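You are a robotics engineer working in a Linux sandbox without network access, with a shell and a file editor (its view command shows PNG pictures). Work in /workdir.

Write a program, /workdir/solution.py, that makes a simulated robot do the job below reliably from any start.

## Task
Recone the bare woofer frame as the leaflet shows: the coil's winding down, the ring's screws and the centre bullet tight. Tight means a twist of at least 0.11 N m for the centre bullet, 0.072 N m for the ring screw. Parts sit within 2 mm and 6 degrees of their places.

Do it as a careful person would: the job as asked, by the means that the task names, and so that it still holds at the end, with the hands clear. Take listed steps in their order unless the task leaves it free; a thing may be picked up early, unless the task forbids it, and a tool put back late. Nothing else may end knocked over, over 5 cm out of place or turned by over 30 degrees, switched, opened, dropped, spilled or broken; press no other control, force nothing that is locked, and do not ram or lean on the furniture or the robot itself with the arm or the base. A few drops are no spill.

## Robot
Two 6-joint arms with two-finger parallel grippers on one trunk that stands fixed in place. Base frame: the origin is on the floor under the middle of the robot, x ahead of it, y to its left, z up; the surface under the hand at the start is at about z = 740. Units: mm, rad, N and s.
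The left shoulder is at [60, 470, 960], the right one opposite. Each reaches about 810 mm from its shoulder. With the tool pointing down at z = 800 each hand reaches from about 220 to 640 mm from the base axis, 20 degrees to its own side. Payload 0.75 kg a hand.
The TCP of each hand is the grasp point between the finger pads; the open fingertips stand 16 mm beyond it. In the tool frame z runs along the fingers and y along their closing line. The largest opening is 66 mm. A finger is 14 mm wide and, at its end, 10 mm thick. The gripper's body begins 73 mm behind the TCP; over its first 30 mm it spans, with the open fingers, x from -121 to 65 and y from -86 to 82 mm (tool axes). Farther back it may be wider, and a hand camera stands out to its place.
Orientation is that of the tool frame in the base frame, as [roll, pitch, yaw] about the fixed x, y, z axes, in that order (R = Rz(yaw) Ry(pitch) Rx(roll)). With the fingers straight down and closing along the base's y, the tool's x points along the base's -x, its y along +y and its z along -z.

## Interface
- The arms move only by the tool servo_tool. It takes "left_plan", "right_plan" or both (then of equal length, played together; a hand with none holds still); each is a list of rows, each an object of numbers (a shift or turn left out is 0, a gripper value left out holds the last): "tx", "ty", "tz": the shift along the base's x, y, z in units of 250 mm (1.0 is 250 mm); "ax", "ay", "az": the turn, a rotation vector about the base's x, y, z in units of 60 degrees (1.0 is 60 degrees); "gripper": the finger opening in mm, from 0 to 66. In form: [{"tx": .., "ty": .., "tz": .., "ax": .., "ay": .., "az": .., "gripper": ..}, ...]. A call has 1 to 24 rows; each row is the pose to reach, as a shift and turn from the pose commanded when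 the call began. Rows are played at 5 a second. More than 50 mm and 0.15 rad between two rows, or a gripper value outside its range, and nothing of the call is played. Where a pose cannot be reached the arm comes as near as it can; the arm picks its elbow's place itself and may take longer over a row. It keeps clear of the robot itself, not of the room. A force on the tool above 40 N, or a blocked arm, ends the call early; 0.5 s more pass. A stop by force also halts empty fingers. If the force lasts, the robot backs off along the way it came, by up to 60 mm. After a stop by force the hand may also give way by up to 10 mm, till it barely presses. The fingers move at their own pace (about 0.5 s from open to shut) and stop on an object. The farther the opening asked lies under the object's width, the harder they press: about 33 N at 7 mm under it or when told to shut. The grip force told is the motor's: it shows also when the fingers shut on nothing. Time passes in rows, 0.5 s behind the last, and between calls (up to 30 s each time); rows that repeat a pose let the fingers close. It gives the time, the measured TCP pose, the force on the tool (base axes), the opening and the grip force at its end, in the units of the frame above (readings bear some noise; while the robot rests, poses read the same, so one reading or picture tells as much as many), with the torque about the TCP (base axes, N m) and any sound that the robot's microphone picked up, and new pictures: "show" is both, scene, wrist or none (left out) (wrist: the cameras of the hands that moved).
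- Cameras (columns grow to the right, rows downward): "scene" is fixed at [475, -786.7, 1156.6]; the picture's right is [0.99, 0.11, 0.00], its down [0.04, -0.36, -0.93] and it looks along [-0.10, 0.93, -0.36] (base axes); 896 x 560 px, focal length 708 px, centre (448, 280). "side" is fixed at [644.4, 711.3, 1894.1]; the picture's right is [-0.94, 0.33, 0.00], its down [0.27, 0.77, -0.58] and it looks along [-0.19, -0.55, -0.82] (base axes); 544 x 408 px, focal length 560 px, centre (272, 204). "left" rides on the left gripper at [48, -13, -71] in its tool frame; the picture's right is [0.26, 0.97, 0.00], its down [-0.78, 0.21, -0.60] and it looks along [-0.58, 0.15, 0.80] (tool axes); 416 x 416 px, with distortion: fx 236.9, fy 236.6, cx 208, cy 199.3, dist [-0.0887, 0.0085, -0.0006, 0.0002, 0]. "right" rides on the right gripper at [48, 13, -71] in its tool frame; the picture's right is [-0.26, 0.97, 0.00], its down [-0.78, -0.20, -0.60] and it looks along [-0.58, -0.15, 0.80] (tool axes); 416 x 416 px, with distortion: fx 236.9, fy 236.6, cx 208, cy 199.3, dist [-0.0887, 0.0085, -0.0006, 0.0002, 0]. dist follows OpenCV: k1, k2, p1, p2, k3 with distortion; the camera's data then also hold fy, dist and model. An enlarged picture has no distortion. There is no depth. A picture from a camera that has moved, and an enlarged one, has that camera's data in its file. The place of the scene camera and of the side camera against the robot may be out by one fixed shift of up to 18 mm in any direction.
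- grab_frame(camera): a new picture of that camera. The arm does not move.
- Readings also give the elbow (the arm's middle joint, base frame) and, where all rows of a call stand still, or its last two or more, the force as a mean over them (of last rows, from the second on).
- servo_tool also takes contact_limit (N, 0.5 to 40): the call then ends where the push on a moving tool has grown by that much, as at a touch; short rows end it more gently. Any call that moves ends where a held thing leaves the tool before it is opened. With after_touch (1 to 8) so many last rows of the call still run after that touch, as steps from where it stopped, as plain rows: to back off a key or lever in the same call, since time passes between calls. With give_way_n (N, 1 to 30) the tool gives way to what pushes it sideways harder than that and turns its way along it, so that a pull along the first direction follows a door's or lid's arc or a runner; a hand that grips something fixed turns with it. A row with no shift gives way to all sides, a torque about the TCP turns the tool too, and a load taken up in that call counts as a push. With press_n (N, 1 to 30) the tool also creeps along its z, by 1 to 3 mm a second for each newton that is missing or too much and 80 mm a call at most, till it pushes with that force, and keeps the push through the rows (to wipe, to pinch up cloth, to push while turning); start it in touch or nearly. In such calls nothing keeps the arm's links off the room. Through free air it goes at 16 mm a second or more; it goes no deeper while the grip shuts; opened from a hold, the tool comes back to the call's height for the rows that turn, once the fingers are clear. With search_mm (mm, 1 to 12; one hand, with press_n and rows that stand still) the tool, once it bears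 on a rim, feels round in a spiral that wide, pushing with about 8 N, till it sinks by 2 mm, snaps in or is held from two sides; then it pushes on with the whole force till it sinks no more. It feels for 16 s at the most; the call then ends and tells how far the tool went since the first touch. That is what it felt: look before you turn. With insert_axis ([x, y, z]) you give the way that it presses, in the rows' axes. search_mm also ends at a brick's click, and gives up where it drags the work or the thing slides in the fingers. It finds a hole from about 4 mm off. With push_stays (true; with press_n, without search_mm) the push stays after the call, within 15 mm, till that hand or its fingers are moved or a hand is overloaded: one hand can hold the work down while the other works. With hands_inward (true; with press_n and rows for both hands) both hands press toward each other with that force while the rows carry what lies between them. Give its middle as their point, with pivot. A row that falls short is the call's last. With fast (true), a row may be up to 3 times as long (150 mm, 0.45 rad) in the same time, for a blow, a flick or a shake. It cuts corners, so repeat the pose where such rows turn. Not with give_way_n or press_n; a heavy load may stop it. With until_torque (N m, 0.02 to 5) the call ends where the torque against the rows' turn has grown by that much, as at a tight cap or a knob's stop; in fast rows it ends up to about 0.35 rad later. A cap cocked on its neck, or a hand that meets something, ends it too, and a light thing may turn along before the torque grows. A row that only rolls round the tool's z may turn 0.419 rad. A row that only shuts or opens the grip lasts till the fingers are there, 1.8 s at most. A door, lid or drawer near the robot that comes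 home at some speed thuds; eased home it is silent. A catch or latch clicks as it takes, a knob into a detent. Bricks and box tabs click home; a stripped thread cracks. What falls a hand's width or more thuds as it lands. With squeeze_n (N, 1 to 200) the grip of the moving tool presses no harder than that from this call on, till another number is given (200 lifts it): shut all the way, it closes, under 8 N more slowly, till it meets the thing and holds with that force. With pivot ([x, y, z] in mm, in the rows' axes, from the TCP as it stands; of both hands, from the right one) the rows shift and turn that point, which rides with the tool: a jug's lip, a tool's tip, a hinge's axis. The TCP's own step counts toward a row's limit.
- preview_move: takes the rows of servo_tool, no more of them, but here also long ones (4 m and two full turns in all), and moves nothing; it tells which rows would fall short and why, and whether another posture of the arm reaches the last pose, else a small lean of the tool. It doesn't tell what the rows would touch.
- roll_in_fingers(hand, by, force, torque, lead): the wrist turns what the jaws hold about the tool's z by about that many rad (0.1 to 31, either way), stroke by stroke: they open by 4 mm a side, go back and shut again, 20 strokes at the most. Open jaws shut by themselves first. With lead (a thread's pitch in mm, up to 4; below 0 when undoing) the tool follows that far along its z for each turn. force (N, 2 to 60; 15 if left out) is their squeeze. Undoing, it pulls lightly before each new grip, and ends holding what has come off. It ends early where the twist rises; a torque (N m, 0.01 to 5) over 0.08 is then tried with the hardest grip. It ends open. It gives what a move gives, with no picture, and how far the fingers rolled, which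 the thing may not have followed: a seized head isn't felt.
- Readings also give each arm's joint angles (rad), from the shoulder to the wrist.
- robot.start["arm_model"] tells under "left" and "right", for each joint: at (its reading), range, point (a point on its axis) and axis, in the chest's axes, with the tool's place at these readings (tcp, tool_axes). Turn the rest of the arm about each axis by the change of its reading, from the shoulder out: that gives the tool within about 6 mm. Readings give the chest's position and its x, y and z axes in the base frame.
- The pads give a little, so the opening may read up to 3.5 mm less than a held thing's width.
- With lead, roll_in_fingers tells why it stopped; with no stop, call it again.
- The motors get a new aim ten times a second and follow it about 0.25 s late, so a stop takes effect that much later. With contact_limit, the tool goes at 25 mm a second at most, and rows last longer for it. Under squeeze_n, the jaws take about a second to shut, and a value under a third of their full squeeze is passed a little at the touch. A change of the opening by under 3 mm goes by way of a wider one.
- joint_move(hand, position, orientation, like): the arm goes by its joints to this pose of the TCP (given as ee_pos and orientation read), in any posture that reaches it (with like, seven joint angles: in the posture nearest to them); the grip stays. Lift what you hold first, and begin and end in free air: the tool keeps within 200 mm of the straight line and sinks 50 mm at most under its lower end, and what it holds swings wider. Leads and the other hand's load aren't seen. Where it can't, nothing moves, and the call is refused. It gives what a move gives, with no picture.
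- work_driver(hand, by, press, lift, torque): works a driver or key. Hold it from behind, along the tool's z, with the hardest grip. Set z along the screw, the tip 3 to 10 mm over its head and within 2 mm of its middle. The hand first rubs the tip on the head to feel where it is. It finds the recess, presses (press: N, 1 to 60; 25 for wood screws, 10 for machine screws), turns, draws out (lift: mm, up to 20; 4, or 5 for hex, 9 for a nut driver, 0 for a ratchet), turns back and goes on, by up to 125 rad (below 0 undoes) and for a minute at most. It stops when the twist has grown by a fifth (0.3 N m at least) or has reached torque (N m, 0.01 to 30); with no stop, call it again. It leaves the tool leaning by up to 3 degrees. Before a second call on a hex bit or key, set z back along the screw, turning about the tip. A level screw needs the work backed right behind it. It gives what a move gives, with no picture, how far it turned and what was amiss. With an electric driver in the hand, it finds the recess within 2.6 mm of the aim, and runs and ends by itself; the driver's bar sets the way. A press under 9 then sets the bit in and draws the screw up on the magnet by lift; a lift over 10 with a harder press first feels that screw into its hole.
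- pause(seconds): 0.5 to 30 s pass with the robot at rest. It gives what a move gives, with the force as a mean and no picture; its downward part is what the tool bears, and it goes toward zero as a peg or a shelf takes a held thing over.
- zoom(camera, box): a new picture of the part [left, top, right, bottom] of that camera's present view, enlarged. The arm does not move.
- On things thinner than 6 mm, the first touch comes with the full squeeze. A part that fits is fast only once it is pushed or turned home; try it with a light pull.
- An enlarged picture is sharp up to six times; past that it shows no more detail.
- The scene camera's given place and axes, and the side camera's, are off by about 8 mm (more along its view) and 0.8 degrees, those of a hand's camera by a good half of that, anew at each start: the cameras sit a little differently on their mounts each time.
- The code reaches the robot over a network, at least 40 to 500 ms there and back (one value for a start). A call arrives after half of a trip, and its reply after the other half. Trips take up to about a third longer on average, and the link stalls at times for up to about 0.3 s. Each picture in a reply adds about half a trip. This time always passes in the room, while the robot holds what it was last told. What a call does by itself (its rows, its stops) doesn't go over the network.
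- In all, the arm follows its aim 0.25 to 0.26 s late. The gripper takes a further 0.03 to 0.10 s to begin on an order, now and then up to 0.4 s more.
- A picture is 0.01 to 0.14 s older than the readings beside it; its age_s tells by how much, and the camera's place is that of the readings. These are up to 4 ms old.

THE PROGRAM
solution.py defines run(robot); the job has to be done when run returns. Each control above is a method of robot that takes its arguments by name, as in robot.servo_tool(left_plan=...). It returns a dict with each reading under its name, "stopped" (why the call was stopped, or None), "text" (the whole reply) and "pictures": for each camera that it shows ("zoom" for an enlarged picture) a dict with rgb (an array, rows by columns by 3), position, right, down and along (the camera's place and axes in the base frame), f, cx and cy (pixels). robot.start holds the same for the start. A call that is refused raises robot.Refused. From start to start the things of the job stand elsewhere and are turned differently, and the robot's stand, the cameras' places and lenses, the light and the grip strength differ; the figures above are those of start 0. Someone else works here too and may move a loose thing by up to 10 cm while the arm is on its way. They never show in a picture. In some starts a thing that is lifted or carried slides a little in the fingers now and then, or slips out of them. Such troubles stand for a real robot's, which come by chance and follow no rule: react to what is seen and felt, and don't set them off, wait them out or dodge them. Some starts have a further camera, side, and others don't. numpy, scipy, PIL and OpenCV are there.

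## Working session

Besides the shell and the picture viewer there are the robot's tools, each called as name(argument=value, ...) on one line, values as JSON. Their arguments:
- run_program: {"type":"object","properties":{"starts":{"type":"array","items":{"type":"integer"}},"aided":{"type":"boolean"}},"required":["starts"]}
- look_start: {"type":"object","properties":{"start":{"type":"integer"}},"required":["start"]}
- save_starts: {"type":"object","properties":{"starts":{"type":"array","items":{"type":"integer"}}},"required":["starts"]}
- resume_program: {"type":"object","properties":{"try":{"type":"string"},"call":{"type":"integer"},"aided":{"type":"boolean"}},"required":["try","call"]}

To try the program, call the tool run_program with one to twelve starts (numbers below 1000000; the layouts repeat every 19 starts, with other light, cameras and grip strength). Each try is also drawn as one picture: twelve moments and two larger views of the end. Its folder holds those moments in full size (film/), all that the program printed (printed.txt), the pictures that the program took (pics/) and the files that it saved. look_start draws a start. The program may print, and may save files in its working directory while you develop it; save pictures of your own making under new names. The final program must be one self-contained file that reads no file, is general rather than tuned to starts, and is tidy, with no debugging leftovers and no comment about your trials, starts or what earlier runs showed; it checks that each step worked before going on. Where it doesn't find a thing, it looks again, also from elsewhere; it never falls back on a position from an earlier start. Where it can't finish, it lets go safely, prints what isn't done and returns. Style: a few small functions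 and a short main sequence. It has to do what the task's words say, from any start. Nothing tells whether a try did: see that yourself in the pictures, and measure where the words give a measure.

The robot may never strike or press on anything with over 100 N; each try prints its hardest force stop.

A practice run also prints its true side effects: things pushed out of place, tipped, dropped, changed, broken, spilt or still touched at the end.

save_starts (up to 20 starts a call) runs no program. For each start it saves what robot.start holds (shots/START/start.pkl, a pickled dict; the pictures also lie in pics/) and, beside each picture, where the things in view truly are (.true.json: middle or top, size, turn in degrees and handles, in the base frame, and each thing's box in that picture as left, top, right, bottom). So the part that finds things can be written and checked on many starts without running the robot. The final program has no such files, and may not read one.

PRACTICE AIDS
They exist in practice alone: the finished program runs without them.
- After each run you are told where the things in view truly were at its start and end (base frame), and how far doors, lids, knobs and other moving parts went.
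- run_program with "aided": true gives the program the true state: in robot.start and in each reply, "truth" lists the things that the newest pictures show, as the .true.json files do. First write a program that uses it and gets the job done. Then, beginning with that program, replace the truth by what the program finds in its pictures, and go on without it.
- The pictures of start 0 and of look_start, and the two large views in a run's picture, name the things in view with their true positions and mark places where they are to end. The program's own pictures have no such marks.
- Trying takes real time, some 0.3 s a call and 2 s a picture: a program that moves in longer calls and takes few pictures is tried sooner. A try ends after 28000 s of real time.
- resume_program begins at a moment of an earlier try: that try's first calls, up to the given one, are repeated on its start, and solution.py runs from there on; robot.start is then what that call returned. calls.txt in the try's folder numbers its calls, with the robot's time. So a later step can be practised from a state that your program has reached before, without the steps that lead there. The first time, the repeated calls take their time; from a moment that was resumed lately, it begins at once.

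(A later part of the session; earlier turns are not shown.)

```bash
cd /workdir && for s in 64 77 95; do echo == $s; grep -E "ST X|X failed|!!.*(roll|twist)" runs/037_start$s/out.txt | sed -E "s/ +ST X //; s/\['\[[0-9., -]+\] y[-0-9]+ t0', '\[[0-9., -]+\] y[-0-9]+ t0'\]//; s/'until_torque': //" | cut -c1-260 | tail -n +7; done
```

```text
== 64
run sq 200 f 33.3 pace 0.4 {} r 3.58  open 7.4 tipz 814.8 tw [-0.14] dq []  [279.0]
run sq 200 f 33.4 pace 0.4 {} r 3.59  open 7.3 tipz 814.3 tw [-0.05 -0.09 -0.04] dq [12.5 -0.2]  [74.0]
run sq 200 f 33.1 pace 0.4 {} r 3.60  open 7.5 tipz 814.1 tw [ 0.02  0.   -0.03] dq [11.4  0. ]  [227.0]
weak sq 3 f 11.4 pace 0.4 {} r 3.59  open 8.0 tipz 812.7 tw [-0.02 -0.09 -0.09] dq [ 8.1 -2.3]  [21.0]
weak sq 3 f 12.7 pace 0.4 {} r 3.59  open 8.4 tipz 812.2 tw [-0.1  -0.06 -0.06] dq [ 9.1 -0.2]  [208.0]
weak sq 3 f 11.9 pace 0.4 {} r 3.59  open 8.2 tipz 812.2 tw [0.05 0.04 0.02] dq [14.5 -0.1]  [205.0]
weak sq 3 f 19.9 pace 0.4 {} r 3.59  open 8.0 tipz 812.3 tw [-0.15 -0.06 -0.02] dq [7.1 0.5]  [190.0]
ramp sq 6 f 22.0 pace 0.4 {} r 2.38  open 7.9 tipz 812.0 tw [-0.1  -0.06 -0.02] dq [9.1 0.9]  [189.0]
ramp sq 6 f 20.7 pace 0.4 {} r 2.39  open 7.7 tipz 812.3 tw [-0.1   0.01  0.01] dq [5.5 0. ]  [185.0]
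ramp sq 10 f 20.8 pace 0.4 {} r 2.38  open 7.7 tipz 812.6 tw [-0.06 -0.1  -0.11] dq [14.5  0. ]  [185.0]
ramp sq 10 f 15.1 pace 0.4 {} r 2.38  open 8.3 tipz 812.4 tw [-0.03 -0.03  0.03] dq [14.7  0.1]  [185.0]
ramp sq 14 f 12.9 pace 0.4 {} r 2.38  open 7.9 tipz 812.3 tw [-0.17 -0.04 -0.13] dq [12.4  0. ]  [185.0]
ramp sq 14 f 12.5 pace 0.4 {} r 2.38  open 8.3 tipz 812.2 tw [-0.05 -0.08 -0.1 ] dq [ 9.4 -0.2]  [185.0]
ramp sq 19 f 18.1 pace 0.4 {} r 2.38  open 7.9 tipz 812.2 tw [-0.11 -0.07 -0.09] dq [ 9.7 -0.2]  [185.0]
ramp sq 19 f 24.5 pace 0.4 {} r 2.38  open 7.8 tipz 812.2 tw [-0.07 -0.12 -0.12] dq [5.7 0. ]  [185.0]
ramp sq 200 f 32.7 pace 0.4 {} r 2.38  open 7.5 tipz 812.2 tw [-0.11 -0.08 -0.06] dq [5.  2.1]  [184.0]
ramp sq 200 f 33.1 pace 0.4 {} r 2.38  open 7.6 tipz 813.0 tw [-0.11 -0.04 -0.02] dq [13.8 -0.1]  [184.0]
ramp sq 200 f 32.7 pace 0.4 {} r 2.39  open 7.3 tipz 813.4 tw [ 0.01 -0.   -0.  ] dq [11.3  0.5]  [183.0]
ramp sq 200 f 33.2 pace 0.4 {} r 2.38  open 7.3 tipz 813.4 tw [-0.12 -0.05 -0.07] dq [12.1  1.9]  [183.0]
X failed ('fast', 3.3, 200, 1.15) the right arm refused a move (row 3 steps farther than a row can; nothing moved)
X failed ('fast', 3.3, 200, 1.15) the right arm refused a move (row 3 steps farther than a row can; nothing moved)
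stop sq 200 f 32.4 pace 0.4 {0.2} r 2.39  open 7.5 tipz 813.3 tw [-0.05] dq []  [183.0]
stop sq 200 f 33.1 pace 0.4 {0.15} r 2.39  open 7.9 tipz 812.4 tw [-0.1] dq []  [182.0]
stop sq 200 f 33.1 pace 0.4 {0.11} r 2.39  open 7.3 tipz 813.2 tw [-0.02] dq []  [182.0]
stop sq 200 f 32.9 pace 0.4 {0.08} r 2.39  open 7.4 tipz 813.3 tw [-0.06] dq []  [181.0]
stop sq 200 f 33.2 pace 0.4 {0.05} r 1.23 STOP open 7.2 tipz 813.4 tw [0.06] dq []  [181.0]
stop sq 200 f 33.0 pace 0.4 {0.02} r 0.11 STOP open 7.6 tipz 813.2 tw [0.09] dq []  [181.0]
slow sq 200 f 32.9 pace 0.05 {0.15} r 0.99  open 7.5 tipz 813.1 tw [-0.13] dq []  [180.0]
slow sq 200 f 33.5 pace 0.05 {0.08} r 1.00  open 6.9 tipz 813.0 tw [-0.1] dq []  [179.0]
slow sq 200 f 33.1 pace 0.05 {0.02} r 0.60 STOP open 7.5 tipz 813.3 tw [-0.03] dq []  [178.0]
again sq 200 f 33.0 pace 0.4 {} r 3.58  open 7.2 tipz 813.2 tw [-0.14 -0.13 -0.16] dq [12.8 -0.4]  [178.0]
    !! 470 ['fingers rolled: 0.768', 'strokes: 2', 'stopped: the twist at the wrist rose to the torque asked for']
rif 0.072  [178.0]
    !! 475 ['fingers rolled: 2.007', 'strokes: 2']
rif 0.12  [177.0]
    !! 480 ['fingers rolled: 2.007', 'strokes: 2']
rif 0.2  [173.0]
== 77
run sq 200 f 33.0 pace 0.4 {} r 3.59  open 8.1 tipz 814.4 tw [0.] dq []  [283.0]
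run sq 200 f 33.4 pace 0.4 {} r 3.59  open 8.1 tipz 813.9 tw [0.08 0.01 0.02] dq [7. 0.]  [77.0]
run sq 200 f 32.8 pace 0.4 {} r 3.59  open 7.9 tipz 813.6 tw [-0.06 -0.08 -0.09] dq [4.4 0. ]  [231.0]
weak sq 3 f 5.1 pace 0.4 {} r 3.58  open 8.6 tipz 813.1 tw [ 0.02 -0.09 -0.07] dq [ 7.1 -0. ]  [31.0]
weak sq 3 f 3.8 pace 0.4 {} r 3.59  open 8.5 tipz 813.4 tw [0.   0.02 0.01] dq [7.4 0.2]  [232.0]
weak sq 3 f 3.7 pace 0.4 {} r 3.59  open 8.7 tipz 813.5 tw [ 0.01 -0.04 -0.02] dq [ 8.1 -1.7]  [226.0]
weak sq 3 f 4.0 pace 0.4 {} r 3.58  open 8.7 tipz 813.4 tw [-0.07 -0.09 -0.1 ] dq [ 5.1 -1.7]  [224.0]
ramp sq 6 f 21.5 pace 0.4 {} r 2.38  open 8.1 tipz 813.1 tw [-0.03  0.01 -0.03] dq [13.5  0. ]  [209.0]
ramp sq 6 f 19.9 pace 0.4 {} r 2.38  open 8.1 tipz 813.1 tw [-0.08 -0.03  0.01] dq [9.1 3.4]  [206.0]
ramp sq 10 f 23.9 pace 0.4 {} r 2.38  open 8.0 tipz 813.2 tw [-0.13 -0.06 -0.04] dq [13.6 -0.4]  [196.0]
ramp sq 10 f 20.5 pace 0.4 {} r 2.38  open 7.7 tipz 813.3 tw [-0.07 -0.05  0.03] dq [11.3  0.2]  [194.0]
ramp sq 14 f 23.7 pace 0.4 {} r 2.39  open 8.3 tipz 813.1 tw [-0.07 -0.06 -0.07] dq [2.  0.2]  [193.0]
ramp sq 14 f 13.3 pace 0.4 {} r 2.39  open 8.1 tipz 813.1 tw [-0.06 -0.03 -0.06] dq [6.8 0. ]  [193.0]
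ramp sq 19 f 24.1 pace 0.4 {} r 2.40  open 7.9 tipz 813.1 tw [-0.03 -0.04  0.03] dq [2.3 1. ]  [193.0]
ramp sq 19 f 23.4 pace 0.4 {} r 2.39  open 7.9 tipz 813.1 tw [-0.07 -0.04 -0.01] dq [1.7 0. ]  [192.0]
ramp sq 200 f 33.1 pace 0.4 {} r 2.38  open 7.8 tipz 813.1 tw [-0.06 -0.04 -0.02] dq [9.7 0.4]  [192.0]
ramp sq 200 f 33.0 pace 0.4 {} r 2.38  open 7.7 tipz 813.3 tw [-0.04 -0.08 -0.09] dq [11.3  0. ]  [191.0]
ramp sq 200 f 32.7 pace 0.4 {} r 2.38  open 7.9 tipz 813.3 tw [-0.14 -0.05  0.01] dq [16.1  2. ]  [190.0]
ramp sq 200 f 32.7 pace 0.4 {} r 2.38  open 8.0 tipz 813.3 tw [-0.14 -0.13 -0.09] dq [10.3 -1.1]  [190.0]
X failed ('fast', 3.3, 200, 1.15) the left arm refused a move (row 3 steps farther than a row can; nothing moved)
X failed ('fast', 3.3, 200, 1.15) the left arm refused a move (row 3 steps farther than a row can; nothing moved)
stop sq 200 f 33.8 pace 0.4 {0.2} r 2.39  open 7.5 tipz 813.1 tw [-0.02] dq []  [177.0]
stop sq 200 f 33.9 pace 0.4 {0.15} r 1.02 STOP open 7.8 tipz 813.1 tw [0.11] dq []  [177.0]
stop sq 200 f 33.4 pace 0.4 {0.11} r 1.79 STOP open 7.9 tipz 813.1 tw [0.09] dq []  [177.0]
stop sq 200 f 32.8 pace 0.4 {0.08} r 0.98 STOP open 7.6 tipz 813.0 tw [0.1] dq []  [177.0]
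stop sq 200 f 33.0 pace 0.4 {0.05} r 0.09 STOP open 7.4 tipz 813.2 tw [0.05] dq []  [177.0]
stop sq 200 f 32.8 pace 0.4 {0.02} r 0.42 STOP open 7.9 tipz 813.1 tw [0.06] dq []  [177.0]
slow sq 200 f 33.2 pace 0.05 {0.15} r 0.16 STOP open 7.7 tipz 813.1 tw [0.13] dq []  [177.0]
slow sq 200 f 33.1 pace 0.05 {0.08} r 0.17 STOP open 7.5 tipz 813.3 tw [0.09] dq []  [177.0]
slow sq 200 f 33.3 pace 0.05 {0.02} r 0.08 STOP open 7.7 tipz 813.1 tw [0.04] dq []  [177.0]
again sq 200 f 33.1 pace 0.4 {} r 3.58  open 7.6 tipz 813.3 tw [-0.21 -0.1  -0.14] dq [12.4  0.2]  [176.0]
    !! 466 ['fingers rolled: 0.419', 'strokes: 2', 'stopped: the twist at the wrist rose to the torque asked for']
rif 0.072  [177.0]
    !! 472 ['fingers rolled: 0.524', 'strokes: 2', 'stopped: the twist at the wrist rose to the torque asked for']
rif 0.12  [177.0]
    !! 476 ['fingers rolled: 1.449', 'strokes: 2', 'stopped: the twist at the wrist rose to the torque asked for']
rif 0.2  [172.0]
== 95
run sq 200 f 25.1 pace 0.4 {} r 3.59  open 7.7 tipz 814.1 tw [-0.07] dq []  [329.0]
run sq 200 f 24.9 pace 0.4 {} r 3.58  open 7.9 tipz 813.5 tw [-0.07 -0.09 -0.1 ] dq [8.2 2. ]  [122.0]
run sq 200 f 25.2 pace 0.4 {} r 3.59  open 7.9 tipz 813.0 tw [-0.03 -0.07 -0.08] dq [ 7.1 -0. ]  [277.0]
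weak sq 3 f 4.1 pace 0.4 {} r 3.59  open 8.6 tipz 812.7 tw [ 0.05 -0.05 -0.05] dq [8.3 0. ]  [86.0]
weak sq 3 f 3.9 pace 0.4 {} r 3.59  open 9.0 tipz 812.8 tw [-0.06 -0.08 -0.1 ] dq [ 9.8 -1.5]  [317.0]
weak sq 3 f 15.9 pace 0.4 {} r 3.59  open 8.2 tipz 812.5 tw [0.05 0.   0.03] dq [8.2 0. ]  [301.0]
weak sq 3 f 3.2 pace 0.4 {} r 3.59  open 8.7 tipz 812.6 tw [ 0.03  0.02 -0.02] dq [ 7.8 -0. ]  [301.0]
ramp sq 6 f 5.3 pace 0.4 {} r 2.39  open 8.9 tipz 812.5 tw [-0.06 -0.1  -0.06] dq [5.8 0. ]  [301.0]
ramp sq 6 f 16.2 pace 0.4 {} r 2.38  open 8.3 tipz 812.7 tw [-0.07 -0.09 -0.09] dq [12.3  0. ]  [300.0]
ramp sq 10 f 10.2 pace 0.4 {} r 2.38  open 8.8 tipz 812.4 tw [-0.16 -0.07 -0.04] dq [10.3  2.2]  [300.0]
ramp sq 10 f 9.6 pace 0.4 {} r 2.39  open 8.5 tipz 812.6 tw [-0.11 -0.11 -0.1 ] dq [5. 2.]  [300.0]
ramp sq 14 f 17.0 pace 0.4 {} r 2.39  open 8.1 tipz 812.5 tw [-0.12 -0.12 -0.13] dq [10.1  1. ]  [300.0]
ramp sq 14 f 16.7 pace 0.4 {} r 2.39  open 8.2 tipz 812.5 tw [-0.09 -0.13 -0.1 ] dq [ 2.9 -1.9]  [299.0]
ramp sq 19 f 18.7 pace 0.4 {} r 2.38  open 8.1 tipz 812.5 tw [-0.1  -0.11 -0.09] dq [8.1 0. ]  [298.0]
ramp sq 19 f 17.9 pace 0.4 {} r 2.39  open 8.2 tipz 812.4 tw [-0.1  -0.15 -0.13] dq [6. 3.]  [297.0]
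ramp sq 200 f 25.4 pace 0.4 {} r 2.39  open 8.0 tipz 812.5 tw [-0.1  -0.11 -0.09] dq [ 9.6 -0. ]  [296.0]
ramp sq 200 f 25.1 pace 0.4 {} r 2.39  open 8.0 tipz 812.6 tw [-0.08 -0.12 -0.12] dq [13.7 -1.1]  [294.0]
ramp sq 200 f 25.0 pace 0.4 {} r 2.38  open 8.0 tipz 812.5 tw [-0.13 -0.07 -0.07] dq [ 7.7 -0. ]  [293.0]
ramp sq 200 f 24.5 pace 0.4 {} r 2.39  open 7.9 tipz 812.7 tw [-0.07 -0.11 -0.08] dq [ 7. -2.]  [292.0]
X failed ('fast', 3.3, 200, 1.15) the right arm refused a move (row 3 steps farther than a row can; nothing moved)
X failed ('fast', 3.3, 200, 1.15) the right arm refused a move (row 3 steps farther than a row can; nothing moved)
stop sq 200 f 24.7 pace 0.4 {0.2} r 2.38  open 7.9 tipz 812.7 tw [-0.05] dq []  [291.0]
stop sq 200 f 25.3 pace 0.4 {0.15} r 2.39  open 8.0 tipz 812.4 tw [-0.09] dq []  [291.0]
stop sq 200 f 24.8 pace 0.4 {0.11} r 2.39  open 7.9 tipz 812.6 tw [-0.09] dq []  [290.0]
stop sq 200 f 25.3 pace 0.4 {0.08} r 2.38  open 8.1 tipz 812.7 tw [-0.17] dq []  [289.0]
stop sq 200 f 25.5 pace 0.4 {0.05} r 2.38  open 7.7 tipz 812.4 tw [-0.04] dq []  [288.0]
stop sq 200 f 24.8 pace 0.4 {0.02} r 0.10 STOP open 8.3 tipz 812.5 tw [0.08] dq []  [288.0]
slow sq 200 f 24.8 pace 0.05 {0.15} r 0.99  open 7.9 tipz 812.7 tw [-0.13] dq []  [287.0]
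slow sq 200 f 25.2 pace 0.05 {0.08} r 1.00  open 7.6 tipz 813.6 tw [-0.07] dq []  [285.0]
slow sq 200 f 25.5 pace 0.05 {0.02} r 0.79 STOP open 7.5 tipz 813.5 tw [0.08] dq []  [284.0]
again sq 200 f 25.0 pace 0.4 {} r 3.58  open 7.7 tipz 813.5 tw [ 0.01 -0.06 -0.02] dq [11.7  0. ]  [284.0]
    !! 463 ['fingers rolled: 0.611', 'strokes: 2', 'stopped: the twist at the wrist rose to the torque asked for']
rif 0.072  [284.0]
    !! 467 ['fingers rolled: 1.012', 'strokes: 2', 'stopped: the twist at the wrist rose to the torque asked for']
rif 0.12  [283.0]
    !! 474 ['fingers rolled: 2.007', 'strokes: 2']
rif 0.2  [282.0]
```

```bash
cd /workdir && grep -v "^      c" runs/037_start75/out.txt | cut -c1-210 | awk '/^> plan/{p=1} p' | head -70
```

```text
> plan 115 t 253.7 w 293 cpu 27
< plan right ring [ 402.3 -202.2  744. ] t0 tilt 0 span 409 place 0
> pick 115 t 253.7 w 294 cpu 28 right ring [ 402.3 -202.2  744. ] t0
  fit pick ring [117] [0. 0. 0.] [0. 0. 0.] 0.0 at [ 402.3 -202.2  744. ] true [384.0, -167.0, 744.0] y178 t0
< TROUBLE pick the ring is not as it was
> gather 121 t 270.4 w 310 cpu 28 ring
> examine 137 t 300.0 w 339 cpu 30 ring [ 370. -136.  740.]
  fit recognise/s ring [142, 148, 153] [ 0.05  0.06 -0.03] [-0.1  0.1 -0.7] 0.86 at [ 370.1 -135.   744.6] true [368.0, -135.0, 744.0] y180 t0
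< examine ring [ 370.1 -135.   744.6] t0
> plan 154 t 332.8 w 372 cpu 31
< plan right ring [ 370.1 -135.   744.6] t0 tilt 0 span 427 place 0
> pick 154 t 332.8 w 373 cpu 32 right ring [ 370.1 -135.   744.6] t0
  fit pick ring [160] [-0.24 -0.27  0.  ] [ 0.   0.  -0.1] 0.87 at [ 369.9 -135.3  744.6] true [368.0, -135.0, 744.0] y180 t0
  fit pick ring [162] [ 0.23 -0.04  0.  ] [ 0.  -0.   0.1] 0.84 at [ 370.1 -135.3  744.6] true [368.0, -135.0, 744.0] y180 t0
    approach pick -1.11
    grip 168 15.3 21.6
    grip 169 15.3 20.8
  fit gauge_grip ring [171] [-3.88 -1.48  0.04] [0.  0.  3.8] 0.73 at [ 366.6 -137.9  773.4] true [365.0, -138.0, 773.0] y-177 t0
  fit gauge_grip ring [171] [0. 0. 0.] [0. 0. 0.] 0.0 at [ 370.5 -136.5  770.4] true [365.0, -138.0, 773.0] y-177 t0
  fit gauge_grip ring [171] [0. 0. 0.] [0. 0. 0.] 0.0 at [ 370.5 -136.5  767.4] true [365.0, -138.0, 773.0] y-177 t0
  fit gauge_grip ring [171] [0. 0. 0.] [0. 0. 0.] 0.0 at [ 370.5 -136.5  764.4] true [365.0, -138.0, 773.0] y-177 t0
> insert 172 t 365.0 w 403 cpu 33 right
  fit watch_woofer/s frame [175] [0. 0. 0.] [0. 0. 0.] 0.0 at [361.6   1.1 776. ] true [410.0, 77.0, 776.0] y-28 t0
  fit watch_woofer frame [175, 176] [0. 0. 0.] [0. 0. 0.] 0.0 at [361.6   1.1 776. ] true [410.0, 77.0, 776.0] y-28 t0
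  fit gauge_grip ring [178, 179] [0. 0. 0.] [0. 0. 0.] 0.0 at [360.7  -0.4 842.7] true [352.0, -13.0, 811.0] y83 t35
  fit gauge_grip ring [178, 179] [0. 0. 0.] [0. 0. 0.] 0.0 at [360.7  -0.4 839.7] true [352.0, -13.0, 811.0] y83 t35
  fit gauge_grip ring [178, 179] [0. 0. 0.] [0. 0. 0.] 0.0 at [360.7  -0.4 836.7] true [352.0, -13.0, 811.0] y83 t35
  fit gauge_grip ring [178, 179] [0. 0. 0.] [0. 0. 0.] 0.0 at [360.7  -0.4 833.7] true [352.0, -13.0, 811.0] y83 t35
  fit gauge_grip ring [178, 179] [0. 0. 0.] [0. 0. 0.] 0.0 at [359.9   4.5 842.7] true [352.0, -13.0, 811.0] y83 t35
  fit gauge_grip ring [178, 179] [0. 0. 0.] [0. 0. 0.] 0.0 at [361.6  -5.3 842.7] true [352.0, -13.0, 811.0] y83 t35
  fit gauge_grip ring [181] [0. 0. 0.] [0. 0. 0.] 0.0 at [361.8   1.9 839.9] true [348.0, -15.0, 805.0] y69 t41
  fit gauge_grip ring [181] [0. 0. 0.] [0. 0. 0.] 0.0 at [361.8   1.9 836.9] true [348.0, -15.0, 805.0] y69 t41
  fit gauge_grip ring [181] [0. 0. 0.] [0. 0. 0.] 0.0 at [361.8   1.9 833.9] true [348.0, -15.0, 805.0] y69 t41
  fit gauge_grip ring [181] [0. 0. 0.] [0. 0. 0.] 0.0 at [361.8   1.9 830.9] true [348.0, -15.0, 805.0] y69 t41
  fit gauge_grip ring [181] [0. 0. 0.] [0. 0. 0.] 0.0 at [362.    6.9 839.9] true [348.0, -15.0, 805.0] y69 t41
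  fit gauge_grip ring [181] [0. 0. 0.] [0. 0. 0.] 0.0 at [361.6  -3.1 839.8] true [348.0, -15.0, 805.0] y69 t41
    approach insert -0.11
    approach insert 1.22
> sighted 193 t 391.0 w 446 cpu 35 right ring
  fit watch_woofer/s frame [193] [0. 0. 0.] [0. 0. 0.] 0.0 at [361.6   1.1 779. ] true [410.0, 77.0, 776.0] y-28 t0
  fit watch_woofer frame [193, 194] [0. 0. 0.] [0. 0. 0.] 0.0 at [361.6   1.1 779. ] true [410.0, 77.0, 776.0] y-28 t0
  fit sighted ring [196, 197] [0. 0. 0.] [0. 0. 0.] 0.0 at [361.6   1.1 809. ] true [342.0, -33.0, 744.0] y58 t0
> examine 198 t 391.0 w 452 cpu 36 ring [362.   1. 805.]
  fit recognise/s ring [205, 210, 214] [0. 0. 0.] [0. 0. 0.] 0.0 at [350.3 -10.1 824. ] true [342.0, -33.0, 744.0] y58 t0
  fit recognise/s ring [205, 210, 214] [0. 0. 0.] [0. 0. 0.] 0.0 at [346.6 -13.9 818. ] true [342.0, -33.0, 744.0] y58 t0
  fit recognise/s ring [205, 210, 214] [0. 0. 0.] [0. 0. 0.] 0.0 at [361.6  -2.6 813. ] true [342.0, -33.0, 744.0] y58 t0
  fit recognise/s ring [205, 210, 214] [0. 0. 0.] [0. 0. 0.] 0.0 at [365.3 -10.1 809. ] true [342.0, -33.0, 744.0] y58 t0
  fit recognise/s ring [205, 210, 214] [0. 0. 0.] [0. 0. 0.] 0.0 at [369.8   0.4 823.9] true [342.0, -33.0, 744.0] y58 t0
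  fit recognise/s ring [205, 210, 214] [0. 0. 0.] [0. 0. 0.] 0.0 at [354.8 -13.2 817.9] true [342.0, -33.0, 744.0] y58 t0
  fit recognise/s ring [205, 210, 214] [0. 0. 0.] [0. 0. 0.] 0.0 at [351.  -13.2 812.9] true [342.0, -33.0, 744.0] y58 t0
  fit recognise/s ring [205, 210, 214] [0. 0. 0.] [0. 0. 0.] 0.0 at [362.3 -13.2 823.9] true [342.0, -33.0, 744.0] y58 t0
< examine None
< sighted None
> gather 215 t 427.0 w 498 cpu 53 ring
> examine 234 t 479.2 w 550 cpu 55 ring [ 425. -552.  740.]
  fit recognise/s ring [240, 245, 249] [0. 0. 0.] [0. 0. 0.] 0.0 at [ 421.2 -545.   744. ] true [342.0, -33.0, 744.0] y58 t0
< examine None
> examine 250 t 510.6 w 585 cpu 56 ring [362.   1. 805.]
  fit recognise/s ring [257, 262, 267] [0. 0. 0.] [0. 0. 0.] 0.0 at [369.1   4.9 813. ] true [342.0, -33.0, 744.0] y58 t0
  fit recognise/s ring [257, 262, 267] [0. 0. 0.] [0. 0. 0.] 0.0 at [369.1   8.6 809. ] true [342.0, -33.0, 744.0] y58 t0
  fit recognise/s ring [257, 262, 267] [0. 0. 0.] [0. 0. 0.] 0.0 at [376.6  12.4 824. ] true [342.0, -33.0, 744.0] y58 t0
  fit recognise/s ring [257, 262, 267] [0. 0. 0.] [0. 0. 0.] 0.0 at [380.3  12.4 818. ] true [342.0, -33.0, 744.0] y58 t0
  fit recognise/s ring [257, 262, 267] [0. 0. 0.] [0. 0. 0.] 0.0 at [369.8  13.1 808.9] true [342.0, -33.0, 744.0] y58 t0
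  fit recognise/s ring [257, 262, 267] [0. 0. 0.] [0. 0. 0.] 0.0 at [372.8  -3.6 817.9] true [342.0, -33.0, 744.0] y58 t0
  fit recognise/s ring [257, 262, 267] [0. 0. 0.] [0. 0. 0.] 0.0 at [373.5   9.3 812.9] true [342.0, -33.0, 744.0] y58 t0
  fit recognise/s ring [257, 262, 267] [0. 0. 0.] [0. 0. 0.] 0.0 at [373.5  -3.3 812.9] true [342.0, -33.0, 744.0] y58 t0
< examine None
> gather 268 t 547.5 w 634 cpu 74 ring
> examine 286 t 599.4 w 679 cpu 75 ring [ 386. -515.  740.]
  fit recognise/s ring [292, 297, 302] [0. 0. 0.] [0. 0. 0.] 0.0 at [ 427.2 -545.   744. ] true [342.0, -33.0, 744.0] y58 t0
```

View /workdir/runs/037_start75/film.png

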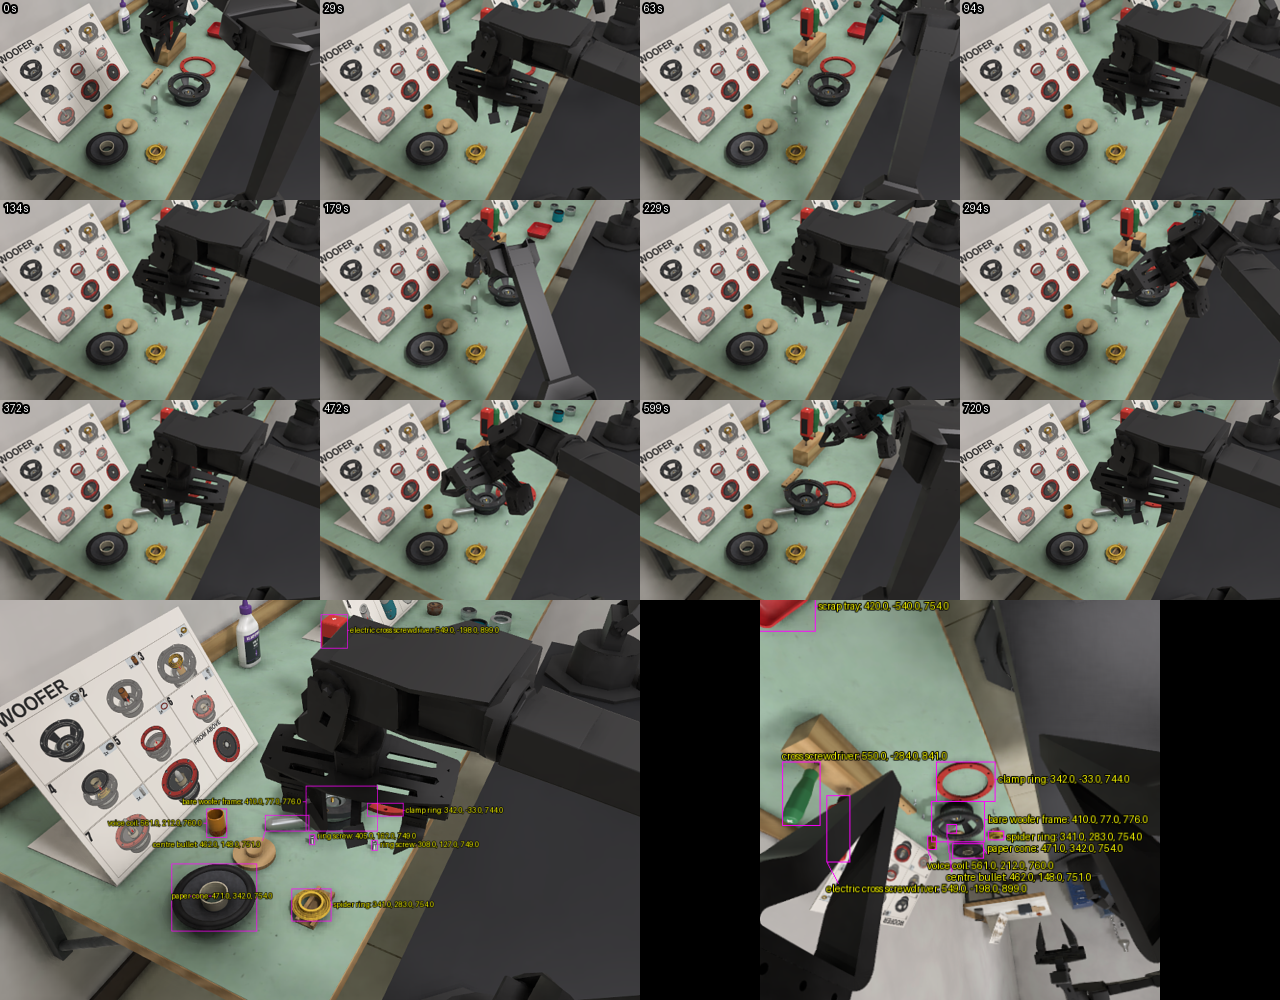

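```bash
cd /workdir; for f in runs/033_start{77,80,81,87,89,90}/out.txt runs/032_start75/out.txt; do echo == $f; awk '/^> tighten.*bullet/{p=1} p' $f | grep -E "roll [0-9]+ [0-9]|ST turned" | tail -9 | sed -E "s/\[[-0-9. ]+\] \[[-0-9. ]+\]//; s/'until_torque': //; s/\[[0-9]+\.0, [-0-9.]+, //g" | tr -s ' ' | tr '\n' ';' | cut -c1-700; echo; done
```

```text
== runs/033_start77/out.txt
 ST turned 21.53 held False ['804.0] y-129 t0', '776.0] y-104 t0'] [335.0]; roll 1041 3.6 3.577 {0.06} tw -0.15 21.3; ST turned 25.11 held False ['803.0] y25 t0', '776.0] y-104 t0'] [129.0]; roll 1047 3.6 0.381 {0.06} tw 0.13 STOP 21.2; roll 1049 0.12 0.11 {} tw -0.14 21.2; ST turned 25.49 held True ['803.0] y9 t0', '776.0] y-115 t0'] [124.0]; roll 1054 3.6 0.111 {0.06} tw 0.18 STOP 21.3; roll 1056 0.12 0.097 {} tw -0.30 21.3; ST turned 25.60 held True ['803.0] y-4 t0', '776.0] y-116 t0'] [112.0];

== runs/033_start80/out.txt
 ST turned 21.51 held False ['804.0] y-124 t0', '776.0] y-87 t0'] [323.0]; roll 1177 3.6 3.582 {0.06} tw -0.05 21.3; ST turned 25.10 held False ['803.0] y30 t0', '776.0] y-88 t0'] [118.0]; roll 1182 3.6 0.108 {0.06} tw 0.06 STOP 21.5; roll 1184 0.12 0.112 {} tw -0.10 21.2; ST turned 25.20 held True ['803.0] y17 t0', '776.0] y-107 t0'] [124.0]; roll 1189 3.6 0.093 {0.06} tw 0.17 STOP 21.2; roll 1191 0.12 0.102 {} tw -0.22 21.2; ST turned 25.30 held True ['803.0] y6 t0', '776.0] y-108 t0'] [114.0];

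== runs/033_start81/out.txt
 ST turned 21.51 held False ['804.0] y25 t0', '776.0] y-100 t0'] [125.0]; roll 1091 3.6 3.583 {0.06} tw -0.14 21.6; ST turned 25.09 held False ['803.0] y180 t0', '776.0] y-100 t0'] [280.0]; roll 1096 3.6 0.311 {0.06} tw 0.21 STOP 21.6; roll 1098 0.12 0.101 {} tw -0.25 21.5; ST turned 25.40 held True ['803.0] y163 t0', '776.0] y-104 t0'] [267.0]; roll 1105 3.6 0.02 {0.06} tw 0.13 STOP 21.4; roll 1107 0.12 0.092 {} tw -0.27 21.4; ST turned 25.42 held True ['803.0] y155 t0', '776.0] y-104 t0'] [259.0];

== runs/033_start87/out.txt
 ST turned 17.93 held False ['804.0] y-137 t0', '776.0] y176 t0'] [47.0]; roll 985 3.6 3.59 {} tw -0.10 21.5; ST turned 21.52 held False ['804.0] y17 t0', '776.0] y176 t0'] [201.0]; roll 990 3.6 3.386 {0.06} tw 0.19 STOP 21.8; roll 992 0.12 0.094 {} tw -0.28 21.8; ST turned 24.91 held True ['803.0] y178 t0', '776.0] y176 t0'] [2.0]; roll 997 3.6 0.033 {0.06} tw 0.19 STOP 21.5; roll 999 0.12 0.098 {} tw -0.28 21.5; ST turned 24.94 held True ['803.0] y173 t0', '776.0] y176 t0'] [357.0];

== runs/033_start89/out.txt
 ST turned 17.93 held False ['804.0] y-164 t0', '776.0] y172 t0'] [24.0]; roll 1163 3.6 3.586 {} tw -0.03 21.4; ST turned 21.51 held False ['804.0] y-9 t0', '776.0] y172 t0'] [179.0]; roll 1171 3.6 3.433 {0.06} tw 0.09 STOP 21.2; roll 1173 0.12 0.114 {} tw -0.14 21.2; ST turned 24.95 held True ['803.0] y150 t0', '776.0] y163 t0'] [347.0]; roll 1179 3.6 0.025 {0.06} tw 0.14 STOP 21.0; roll 1181 0.12 0.105 {} tw -0.20 21.0; ST turned 24.97 held True ['803.0] y142 t0', '776.0] y163 t0'] [339.0];

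== runs/033_start90/out.txt
 ST turned 21.53 held False ['804.0] y115 t0', '776.0] y-29 t0'] [144.0]; roll 1320 3.6 3.589 {0.06} tw -0.09 21.3; ST turned 25.12 held False ['803.0] y-91 t0', '776.0] y-30 t0'] [299.0]; roll 1326 3.6 0.869 {0.06} tw 0.24 STOP 21.5; roll 1328 0.12 0.103 {} tw -0.29 21.4; ST turned 25.99 held True ['803.0] y-150 t0', '776.0] y-37 t0'] [247.0]; roll 1333 3.6 0.019 {0.06} tw 0.16 STOP 21.4; roll 1335 0.12 0.095 {} tw -0.27 21.7; ST turned 26.01 held True ['803.0] y-151 t0', '776.0] y-38 t0'] [247.0];

== runs/032_start75/out.txt
 ST turned 21.50 held False ['804.0] y10 t0', '776.0] y-24 t0'] [34.0]; roll 1117 3.6 3.589 {0.06} tw -0.04 21.4; ST turned 25.09 held False ['803.0] y164 t0', '776.0] y-24 t0'] [188.0]; roll 1122 3.6 0.252 {0.06} tw 0.14 STOP 21.7; roll 1124 0.12 0.119 {} tw -0.22 21.7; ST turned 25.34 held True ['803.0] y149 t0', '776.0] y-30 t0'] [179.0]; roll 1129 3.6 0.132 {0.06} tw 0.24 STOP 21.5; roll 1131 0.12 0.094 {} tw -0.22 21.5; ST turned 25.48 held True ['803.0] y140 t0', '776.0] y-30 t0'] [170.0];
```

```bash
cd /workdir && cat src/f_planning.py src/h_survey.py
```

```text
# ---------------------------------------------------------------- keeping clear

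def box_points(low, high, spacing=20):
    """Points on the faces of a box."""
    axes = [np.linspace(a, b, int((b - a) / spacing) + 2) for a, b in zip(low, high)]
    points = np.stack(np.meshgrid(*axes), -1).reshape(-1, 3)
    return points[((points == low) | (points == high)).any(axis=1)]


HAND_BODY = np.vstack([box_points(*box) for box in (
    ((-47, -86, -108), (37, 86, -73)), ((35, -28, -95), (65, 28, -66)),
    ((-132, -30, -165), (-40, 30, -95)), ((-35, -30, -225), (30, 30, -108)))])
FINGER_BODY = np.vstack([np.linspace([x0, y0, 16], [x1, y1, -52], 9) for x0, x1 in ((-2, -25), (9, 30)) for y0, y1 in ((0, 0), (4, 32))])
STAND = post(0, 0, 835, depth=340, width=1400)
UNSEEN = [post(0, 0, 970, 2000)]


def hand_points(arm, tool, opening):
    """Points on the fingers, the hand, what it holds and the forearm's underside."""
    q, finger = arm.joints(tool), FINGER_BODY + [0, opening / 2, 0]
    elbow = arm.shoulder + about_z(q[0]) @ (UPPER_ARM * about_y(q[1] + UPPER_ARM_BEND)[:, 2])
    forearm = np.linspace(placed(tool, [0, 0, -HAND]), elbow, 12)[:, None] + 25 * np.vstack([level(q[0] + np.array([-1.57, 1.57])), -UP])
    load = [arm.load.hull()] if arm.load else []
    return np.vstack([placed(tool, np.vstack([finger, finger * [1, -1, 1], HAND_BODY, *load])), forearm.reshape(-1, 3)])


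class Room:
    """The arms and what stands before them: the woofer, loose parts, fixtures and the leaflet."""

    def __init__(self, robot):
        self.arms = [Arm(robot, "left"), Arm(robot, "right")]
        self.woofer, self.parts, self.free, self.examined, self.whim = None, [], [], [], 0.0
        self.wanted = [COIL, SPIDER, CONE, RING, SCREW, SCREW, SCREW, SCREW, BULLET]
        self.fixtures, self.leaflet = UNSEEN, ([0], [900])

    def other(self, arm):
        return self.arms[arm is self.arms[0]]

    def posts(self, skip=()):
        return np.array(self.fixtures + [part.post() for part in self.parts + [self.woofer] if part and part not in skip])

    def inside(self, part):
        """Whether a part is in or on the woofer."""
        return norm((part.middle() - self.woofer.middle())[:2]) < FRAME.radius and part.middle()[2] > BENCH + 25

    def loose(self, shape):
        return [part for part in self.parts if part.shape is shape]

    def missing(self, shape):
        return self.wanted.count(shape) - len(self.loose(shape))

    def add(self, part):
        if part and all(norm(part.middle() - other.middle()) > 7 for other in self.loose(part.shape)):
            self.parts.append(part)

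    def crowding(self, points, posts, margin=20.0):
        """0 where the points keep the margin from the posts, the robot's stand and the leaflet; 1 or more where they touch."""
        (x, y, z), (middle_x, middle_y, top, radius, half_x, half_y) = points.T, np.vstack([posts, STAND]).T[:, :, None]
        beyond = np.array([abs(x - middle_x) - half_x, abs(y - middle_y) - half_y])
        aside = np.hypot(*np.maximum(beyond, 0)) + np.minimum(beyond.max(axis=0), 0)
        gaps = np.vstack([np.maximum(aside - radius, z - top),
                          np.maximum(0.87 * (np.interp(y, *self.leaflet) + 0.55 * (z - BENCH) - x), z - 1010)])
        return np.sum(np.maximum(1 - gaps.min(axis=1) / margin, 0) ** 3)


def hidden(arm, room, tool, target, posts):
    """0 where the hand's camera has a free sight of a point from this pose; 1 or more where something stands between."""
    beside = posts[norm(posts[:, :2] - target[:2], axis=1) > posts[:, 3]]
    return room.crowding(np.linspace(target, (tool @ arm.eye())[:3, 3], 16)[3:], beside, 10)


def lifted(arm, tool, height):
    """The pose raised to this height, and drawn toward the shoulder as far as the reach needs."""
    tool = shifted(tool, max(0, height - tool[2, 3]) * UP)
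    wrist = placed(tool, [0, 0, -HAND]) - arm.shoulder
    return shifted(tool, -level(heading(wrist)) * max(0, norm(wrist[:2]) - np.sqrt((REACH - 18) ** 2 - wrist[2] ** 2)))


def route(arm, room, goal):
    """The legs that lead up, across and down to a pose, no higher than is needed to keep clear."""
    routes, start, posts = [], arm.tool(), room.posts()
    for height in (830, 870, 910, 960, 1010, 1060, 1110):
        first, second = lifted(arm, start, height), lifted(arm, goal, height)
        legs = [arm.line(first), arm.arc(second, first), arm.line(goal, start=second)]
        crowding = [room.crowding(hand_points(arm, arm.tool(q), arm.opening), posts, 35) for leg in legs for q in leg]
        routes.append((max(crowding) + height / 5000, legs))
        if max(crowding) <= max(crowding[0], crowding[-1]):
            break
    return min(routes, key=lambda option: option[0])[1]


def go(arm, room, goal):
    for _ in range(3):
        if all(abs(leg[-1] - arm.q).max() < 0.02 or arm.follow(leg) for leg in route(arm, room, goal)):
            return
    raise Trouble(f"the {arm.name} arm was stopped on its way: {arm.reply['stopped']}")


def aimed(arm, target, rotation, distance):
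    """The tool pose of this rotation whose camera sees target at this distance, just past the fingertips."""
    eye = arm.eye()
    sight = eye[:3, 3] + distance * (eye[:3, 2] + 0.1 * eye[:3, 1])
    return pose(target - rotation @ sight, rotation)


def rest(arm, room):
    """Takes an arm out of the way, to where its camera watches the middle of the bench."""
    if not arm.resting:
        go(arm, room, aimed(arm, np.array([370, 0, RIM]), hand_down(-1.44 * arm.side, 0.28), 577))
        arm.grip(66)
        arm.resting = True


def travel(arm, room, goal):
    rest(room.other(arm), room)
    arm.resting = False
    go(arm, room, goal)


# ---------------------------------------------------------------- choosing grips

def standoff(tool):
    """Where the hand waits and looks before it goes in."""
    return shifted(tool @ pose([0, 0, -50]), 15 * UP)


def breadth(shape, grip):
    """How much room a part takes between the fingers."""
    return shape.width + 26 * abs(grip[2, 1])


def easiest(arm, room, part, grip, skip=()):
    """Of the part's like poses, the one that suits a grip best, with its cost: 1 or more where the hand touches something."""
    best, inside = (np.inf, part.at), room.inside(part)
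    posts = room.posts([part, *skip] + [room.woofer] * int(inside))
    upright = np.cos(part.shape.slant) if inside else 0.4
    options = [(arm.awkwardness(at @ grip) + room.whim * CHANCE.random(), at) for at in part.like_poses() if -(at @ grip)[2, 2] > upright]
    for cost, at in sorted(options, key=lambda option: option[0]):
        tool = at @ grip
        if cost < best[0] and arm.span(standoff(tool)) < REACH and placed(tool, HAND_BODY)[:, 2].min() > BENCH + 6:
            passing = [tool] + [lifted(arm, standoff(tool), height) for height in (0, 900, 960, 1020)]
            cost += room.crowding(np.vstack([hand_points(arm, there, breadth(part.shape, grip) + 14) for there in passing]), posts)
            cost += room.crowding(placed(tool, HAND_BODY), np.array([room.woofer.post()]), 12)
            cost += 0.3 * min(hidden(arm, room, standoff(tool), part.middle(), posts), 1)
            best = min(best, (cost, at), key=lambda option: option[0])
    return best


def grip_on(shape, tilt, skew=0.0, side=0):
    """A tool pose in the part's frame. Askew, the part's axis is not square to the closing line till the fingers shut."""
    lean = abs(np.sin(tilt))
    rotation = turn(skew * about_y(-shape.lies * np.sign(tilt))[:, 2]) @ hand_down(0, tilt)
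    spot = np.array([0, side * 66.7, shape.grip_height])
    spot += rotation[:, 2] * min(shape.radius / 2, 3.5) * lean ** 2 if shape.lies else 2.5 * lean * UP
    return pose(rotation=about_z(np.pi / 8 * bool(side))) @ pose(spot - rotation @ TIP, rotation)


def stops_for(room, part):
    """Poses in which a part could wait on the bare bench."""
    free = [spot for spot in room.free if not room.crowding(spot[None], room.posts([part]), part.shape.radius + 35)]
    return [Part(part.shape, at) for spot in unlike(free, 6, tuple) for at in part.shape.resting(spot, 6)]


def choose(room, parts, places, skews):
    """The cost, arm, part and grip of the easiest move, and its goal: a place's number, or a stop on the bench on the way there."""
    def costs(group, skip=(), askew=0):
        return np.array([[easiest(arm, room, part, grip_on(shape, tilt, askew * skew, side), skip)[0] + bias * abs(tilt) + abs(skew) / 3
                          for arm, tilt, skew, side in ways] for part in group]).reshape(-1, len(ways))

    shape = parts[0].shape
    tilts = [0, 8, 16, 24, 32, 40, 50, 60, -15, -30] + [-40, -50, -60, 80, -80, 100, -100, 120, -120, 135] * bool(shape.lies)
    ways = list(product(room.arms, np.radians(tilts), skews, (-1, 1) if shape is RING else (0,)))
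    bias = 0.6 if shape is RING else 0.2
    picks, sets = costs(parts, askew=1), costs([Part(shape, room.woofer.at @ place) for place in places], parts)
    # A screw must not go in askew, nor with the camera right over its head.
    sets += [np.inf if skew else 1.0 * (-0.75 < tilt < 0) for _, tilt, skew, _ in ways] if shape is SCREW else 0
    direct = picks[:, None] + sets
    pairs = zip(*linear_sum_assignment(np.minimum(direct.min(axis=2), 10)))
    row, goal = min(pairs, key=lambda pair: direct[pair].min())
    part, cost, way = parts[row], direct[row, goal].min(), direct[row, goal].argmin()
    if cost > 1.5 and picks[row].min() < cost - 0.5:
        stops = stops_for(room, part)
        halts = costs(stops, [part])
        totals = picks[row] + halts + np.minimum((halts[:, None] + sets).min(axis=(1, 2)), 2)[:, None]
        if totals.min(initial=np.inf) < cost:
            stop, way = np.unravel_index(totals.argmin(), totals.shape)
            cost, goal = totals.min(), stops[stop]
    return cost, ways[way][0], part, grip_on(shape, *ways[way][1:]), goal


def plan(room, parts, places):
    cost, arm, part, grip, goal = choose(room, parts, places, [0])
    if cost > 1.5 and (part.at[2, 2] < 0.5 or part.shape is BULLET):
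        cost, arm, part, grip, goal = choose(room, [part], places, np.linspace(-1, 1, 9) * part.shape.skew)
    if cost > 3.5:
        room.parts.remove(part)
        raise Trouble(f"no arm can take the {part.shape.name} to its place")
    part.at = easiest(arm, room, part, grip)[1]
    return arm, part, grip, goal


# ---------------------------------------------------------------- surveying

def overview(room, x, y, box):
    """A view straight down from high over this spot, by the nearer hand."""
    arm = room.arms[y < 0]
    camera = pose([x, y, 1150], about_y(-0.08) @ [[0, -1, 0], [-1, 0, 0], [0, 0, -1]])
    travel(arm, room, camera @ inv(arm.eye()))
    return View(arm, box)


def find_frame(room):
    for y in (85, -85, 260, -260):
        for frame in find(FRAME, [overview(room, 280, y, (30, 0, 386, 356))], loose=0.1):
            return Part(FRAME, pose([*frame.at[:2, 3], BENCH], about_z(heading(frame.at[:3, 0]))))
    raise Trouble("the woofer frame is not to be seen")


def overviews(room, x=280, shift=0):
    return [overview(room, x, y + shift, (92, 0, 324, 232)) for y in (-85, -220, -360, 350, 220, 85)]


def blank_known(room, views):
    for view in views:
        for part in [room.woofer] + [part for part in room.parts if part.shape is not RING]:
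            view.blank(part.hull())


def close_views(room, point, radius):
    """Views of a point from three sides, by the nearer arm that can, and from farther off where there is no room."""
    for farthest, arm in product((180, 290), sorted(room.arms, key=lambda arm: norm(arm.shoulder - point))):
        views, options = [], viewpoints(arm, room, point, (140 + radius / 2, farthest + radius / 2))
        for tool in unlike(options, 3, lambda tool: np.r_[3 * (tool @ arm.eye())[:3, 2], 0.2 * arm.joints(tool)[5]]):
            travel(arm, room, tool)
            arm.grip(66)
            views.append(look(arm, point, radius))
        if views:
            return views
    return []


def examine(room, shape, spot, sunk=0):
    """Looks closely at a spot on the bench or in the woofer, and returns the part of this shape that is there."""
    views = close_views(room, spot + shape.height / 3 * UP, max(shape.radius + 25, 0.9 * shape.height))
    if not views:
        return None
    if spot[2] < BENCH + 1:
        return recognise(shape, [at for height in {0, shape.stands} for at in shape.resting(spot + height * UP, 24)], views)
    upright = [pose(spot + height * UP) for height in (0, 4, 9, 15)]
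    leaning = [pose(at[:3, 3], turn(0.25 * level(angle))) for at in upright for angle in np.pi / 4 * np.arange(8)]
    return recognise(shape, upright, views, sunk) or recognise(shape, leaning, views, sunk)


def search(room, shape, views):
    """Examines the spots where a missing part might stand or lie, first those not yet examined."""
    def looks(spot):
        return sum(norm(spot - other) < 10 for other in room.examined)

    blank_known(room, views)
    posts, before = room.posts(room.loose(RING)), len(room.examined)
    likely = [spot for both in zip_longest(*(islice(spots(views, shape, fallen), 8) for fallen in (True, False))) for spot in both]
    for spot in sorted((spot for spot in likely if spot is not None and room.crowding(spot[None], posts, 8) < 0.1), key=looks):
        if room.missing(shape) and len(room.examined) < before + 4 and all(norm(spot - other) > 10 for other in room.examined[before:]):
            room.examined.append(spot)
            room.add(examine(room, shape, spot))


def survey(room):
    """Finds the fixtures, the free spots and the parts."""
    views, room.parts = overviews(room), []
    room.fixtures, room.leaflet, room.free = find_drivers(views), find_leaflet(views), find_free_spots(views)
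    for shape in (CONE, SPIDER, COIL, RING, BULLET, SCREW):
        blank_known(room, views)
        room.parts += find(shape, views, room.missing(shape))
    for shape in filter(room.missing, (CONE, SPIDER, COIL, RING, BULLET)):
        search(room, shape, views)


def gather(room, shape, places):
    """Looks for the missing parts of a shape: over the bench, each time from elsewhere, and at its places in the woofer."""
    search(room, shape, overviews(room, CHANCE.uniform(270, 340), CHANCE.uniform(-50, 50)))
    for place in places:
        if room.missing(shape):
            room.add(examine(room, shape, placed(room.woofer.at, place[:3, 3]), shape.sunk))


def prepare(room):
    """Calibrates the arms from high up, where nothing is in the way, then surveys the bench and calibrates low down."""
    for arm in room.arms:
        arm.sightings = []
    room.fixtures = UNSEEN
    room.woofer = find_frame(room)
    calibrate(room, 6, (250, 420))
    survey(room)
    calibrate(room, 5, (125, 210))


def watch_woofer(arm, room):
    """Follows the woofer: with the resting hand's camera if it has moved far, and finely with the working hand's."""
    woofer, watcher = room.woofer, room.other(arm)
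    seen = Part(woofer.shape, woofer.at)
    views = [eyed(watcher, woofer, 20), eyed(arm, woofer)]
    for view in views * bool(arm.load):
        view.blank(placed(arm.tool(), arm.load.hull()))
    if settle(seen, views[:1]) < 0.5:
        seen, = find(woofer.shape, [eyed(watcher, woofer, 120)], yaw=heading(woofer.at[:3, 0])) or [woofer]
    if norm(gap(woofer.at, seen.at)[:2]) > 1.5:
        woofer.at = seen.at
    woofer.at = woofer.at @ pose(rotation=about_z(hole_angle(woofer, views)))
    refit(woofer, views, [2, 2, 0, 0, 0, 0.02], (2, 1, 0.5))
```

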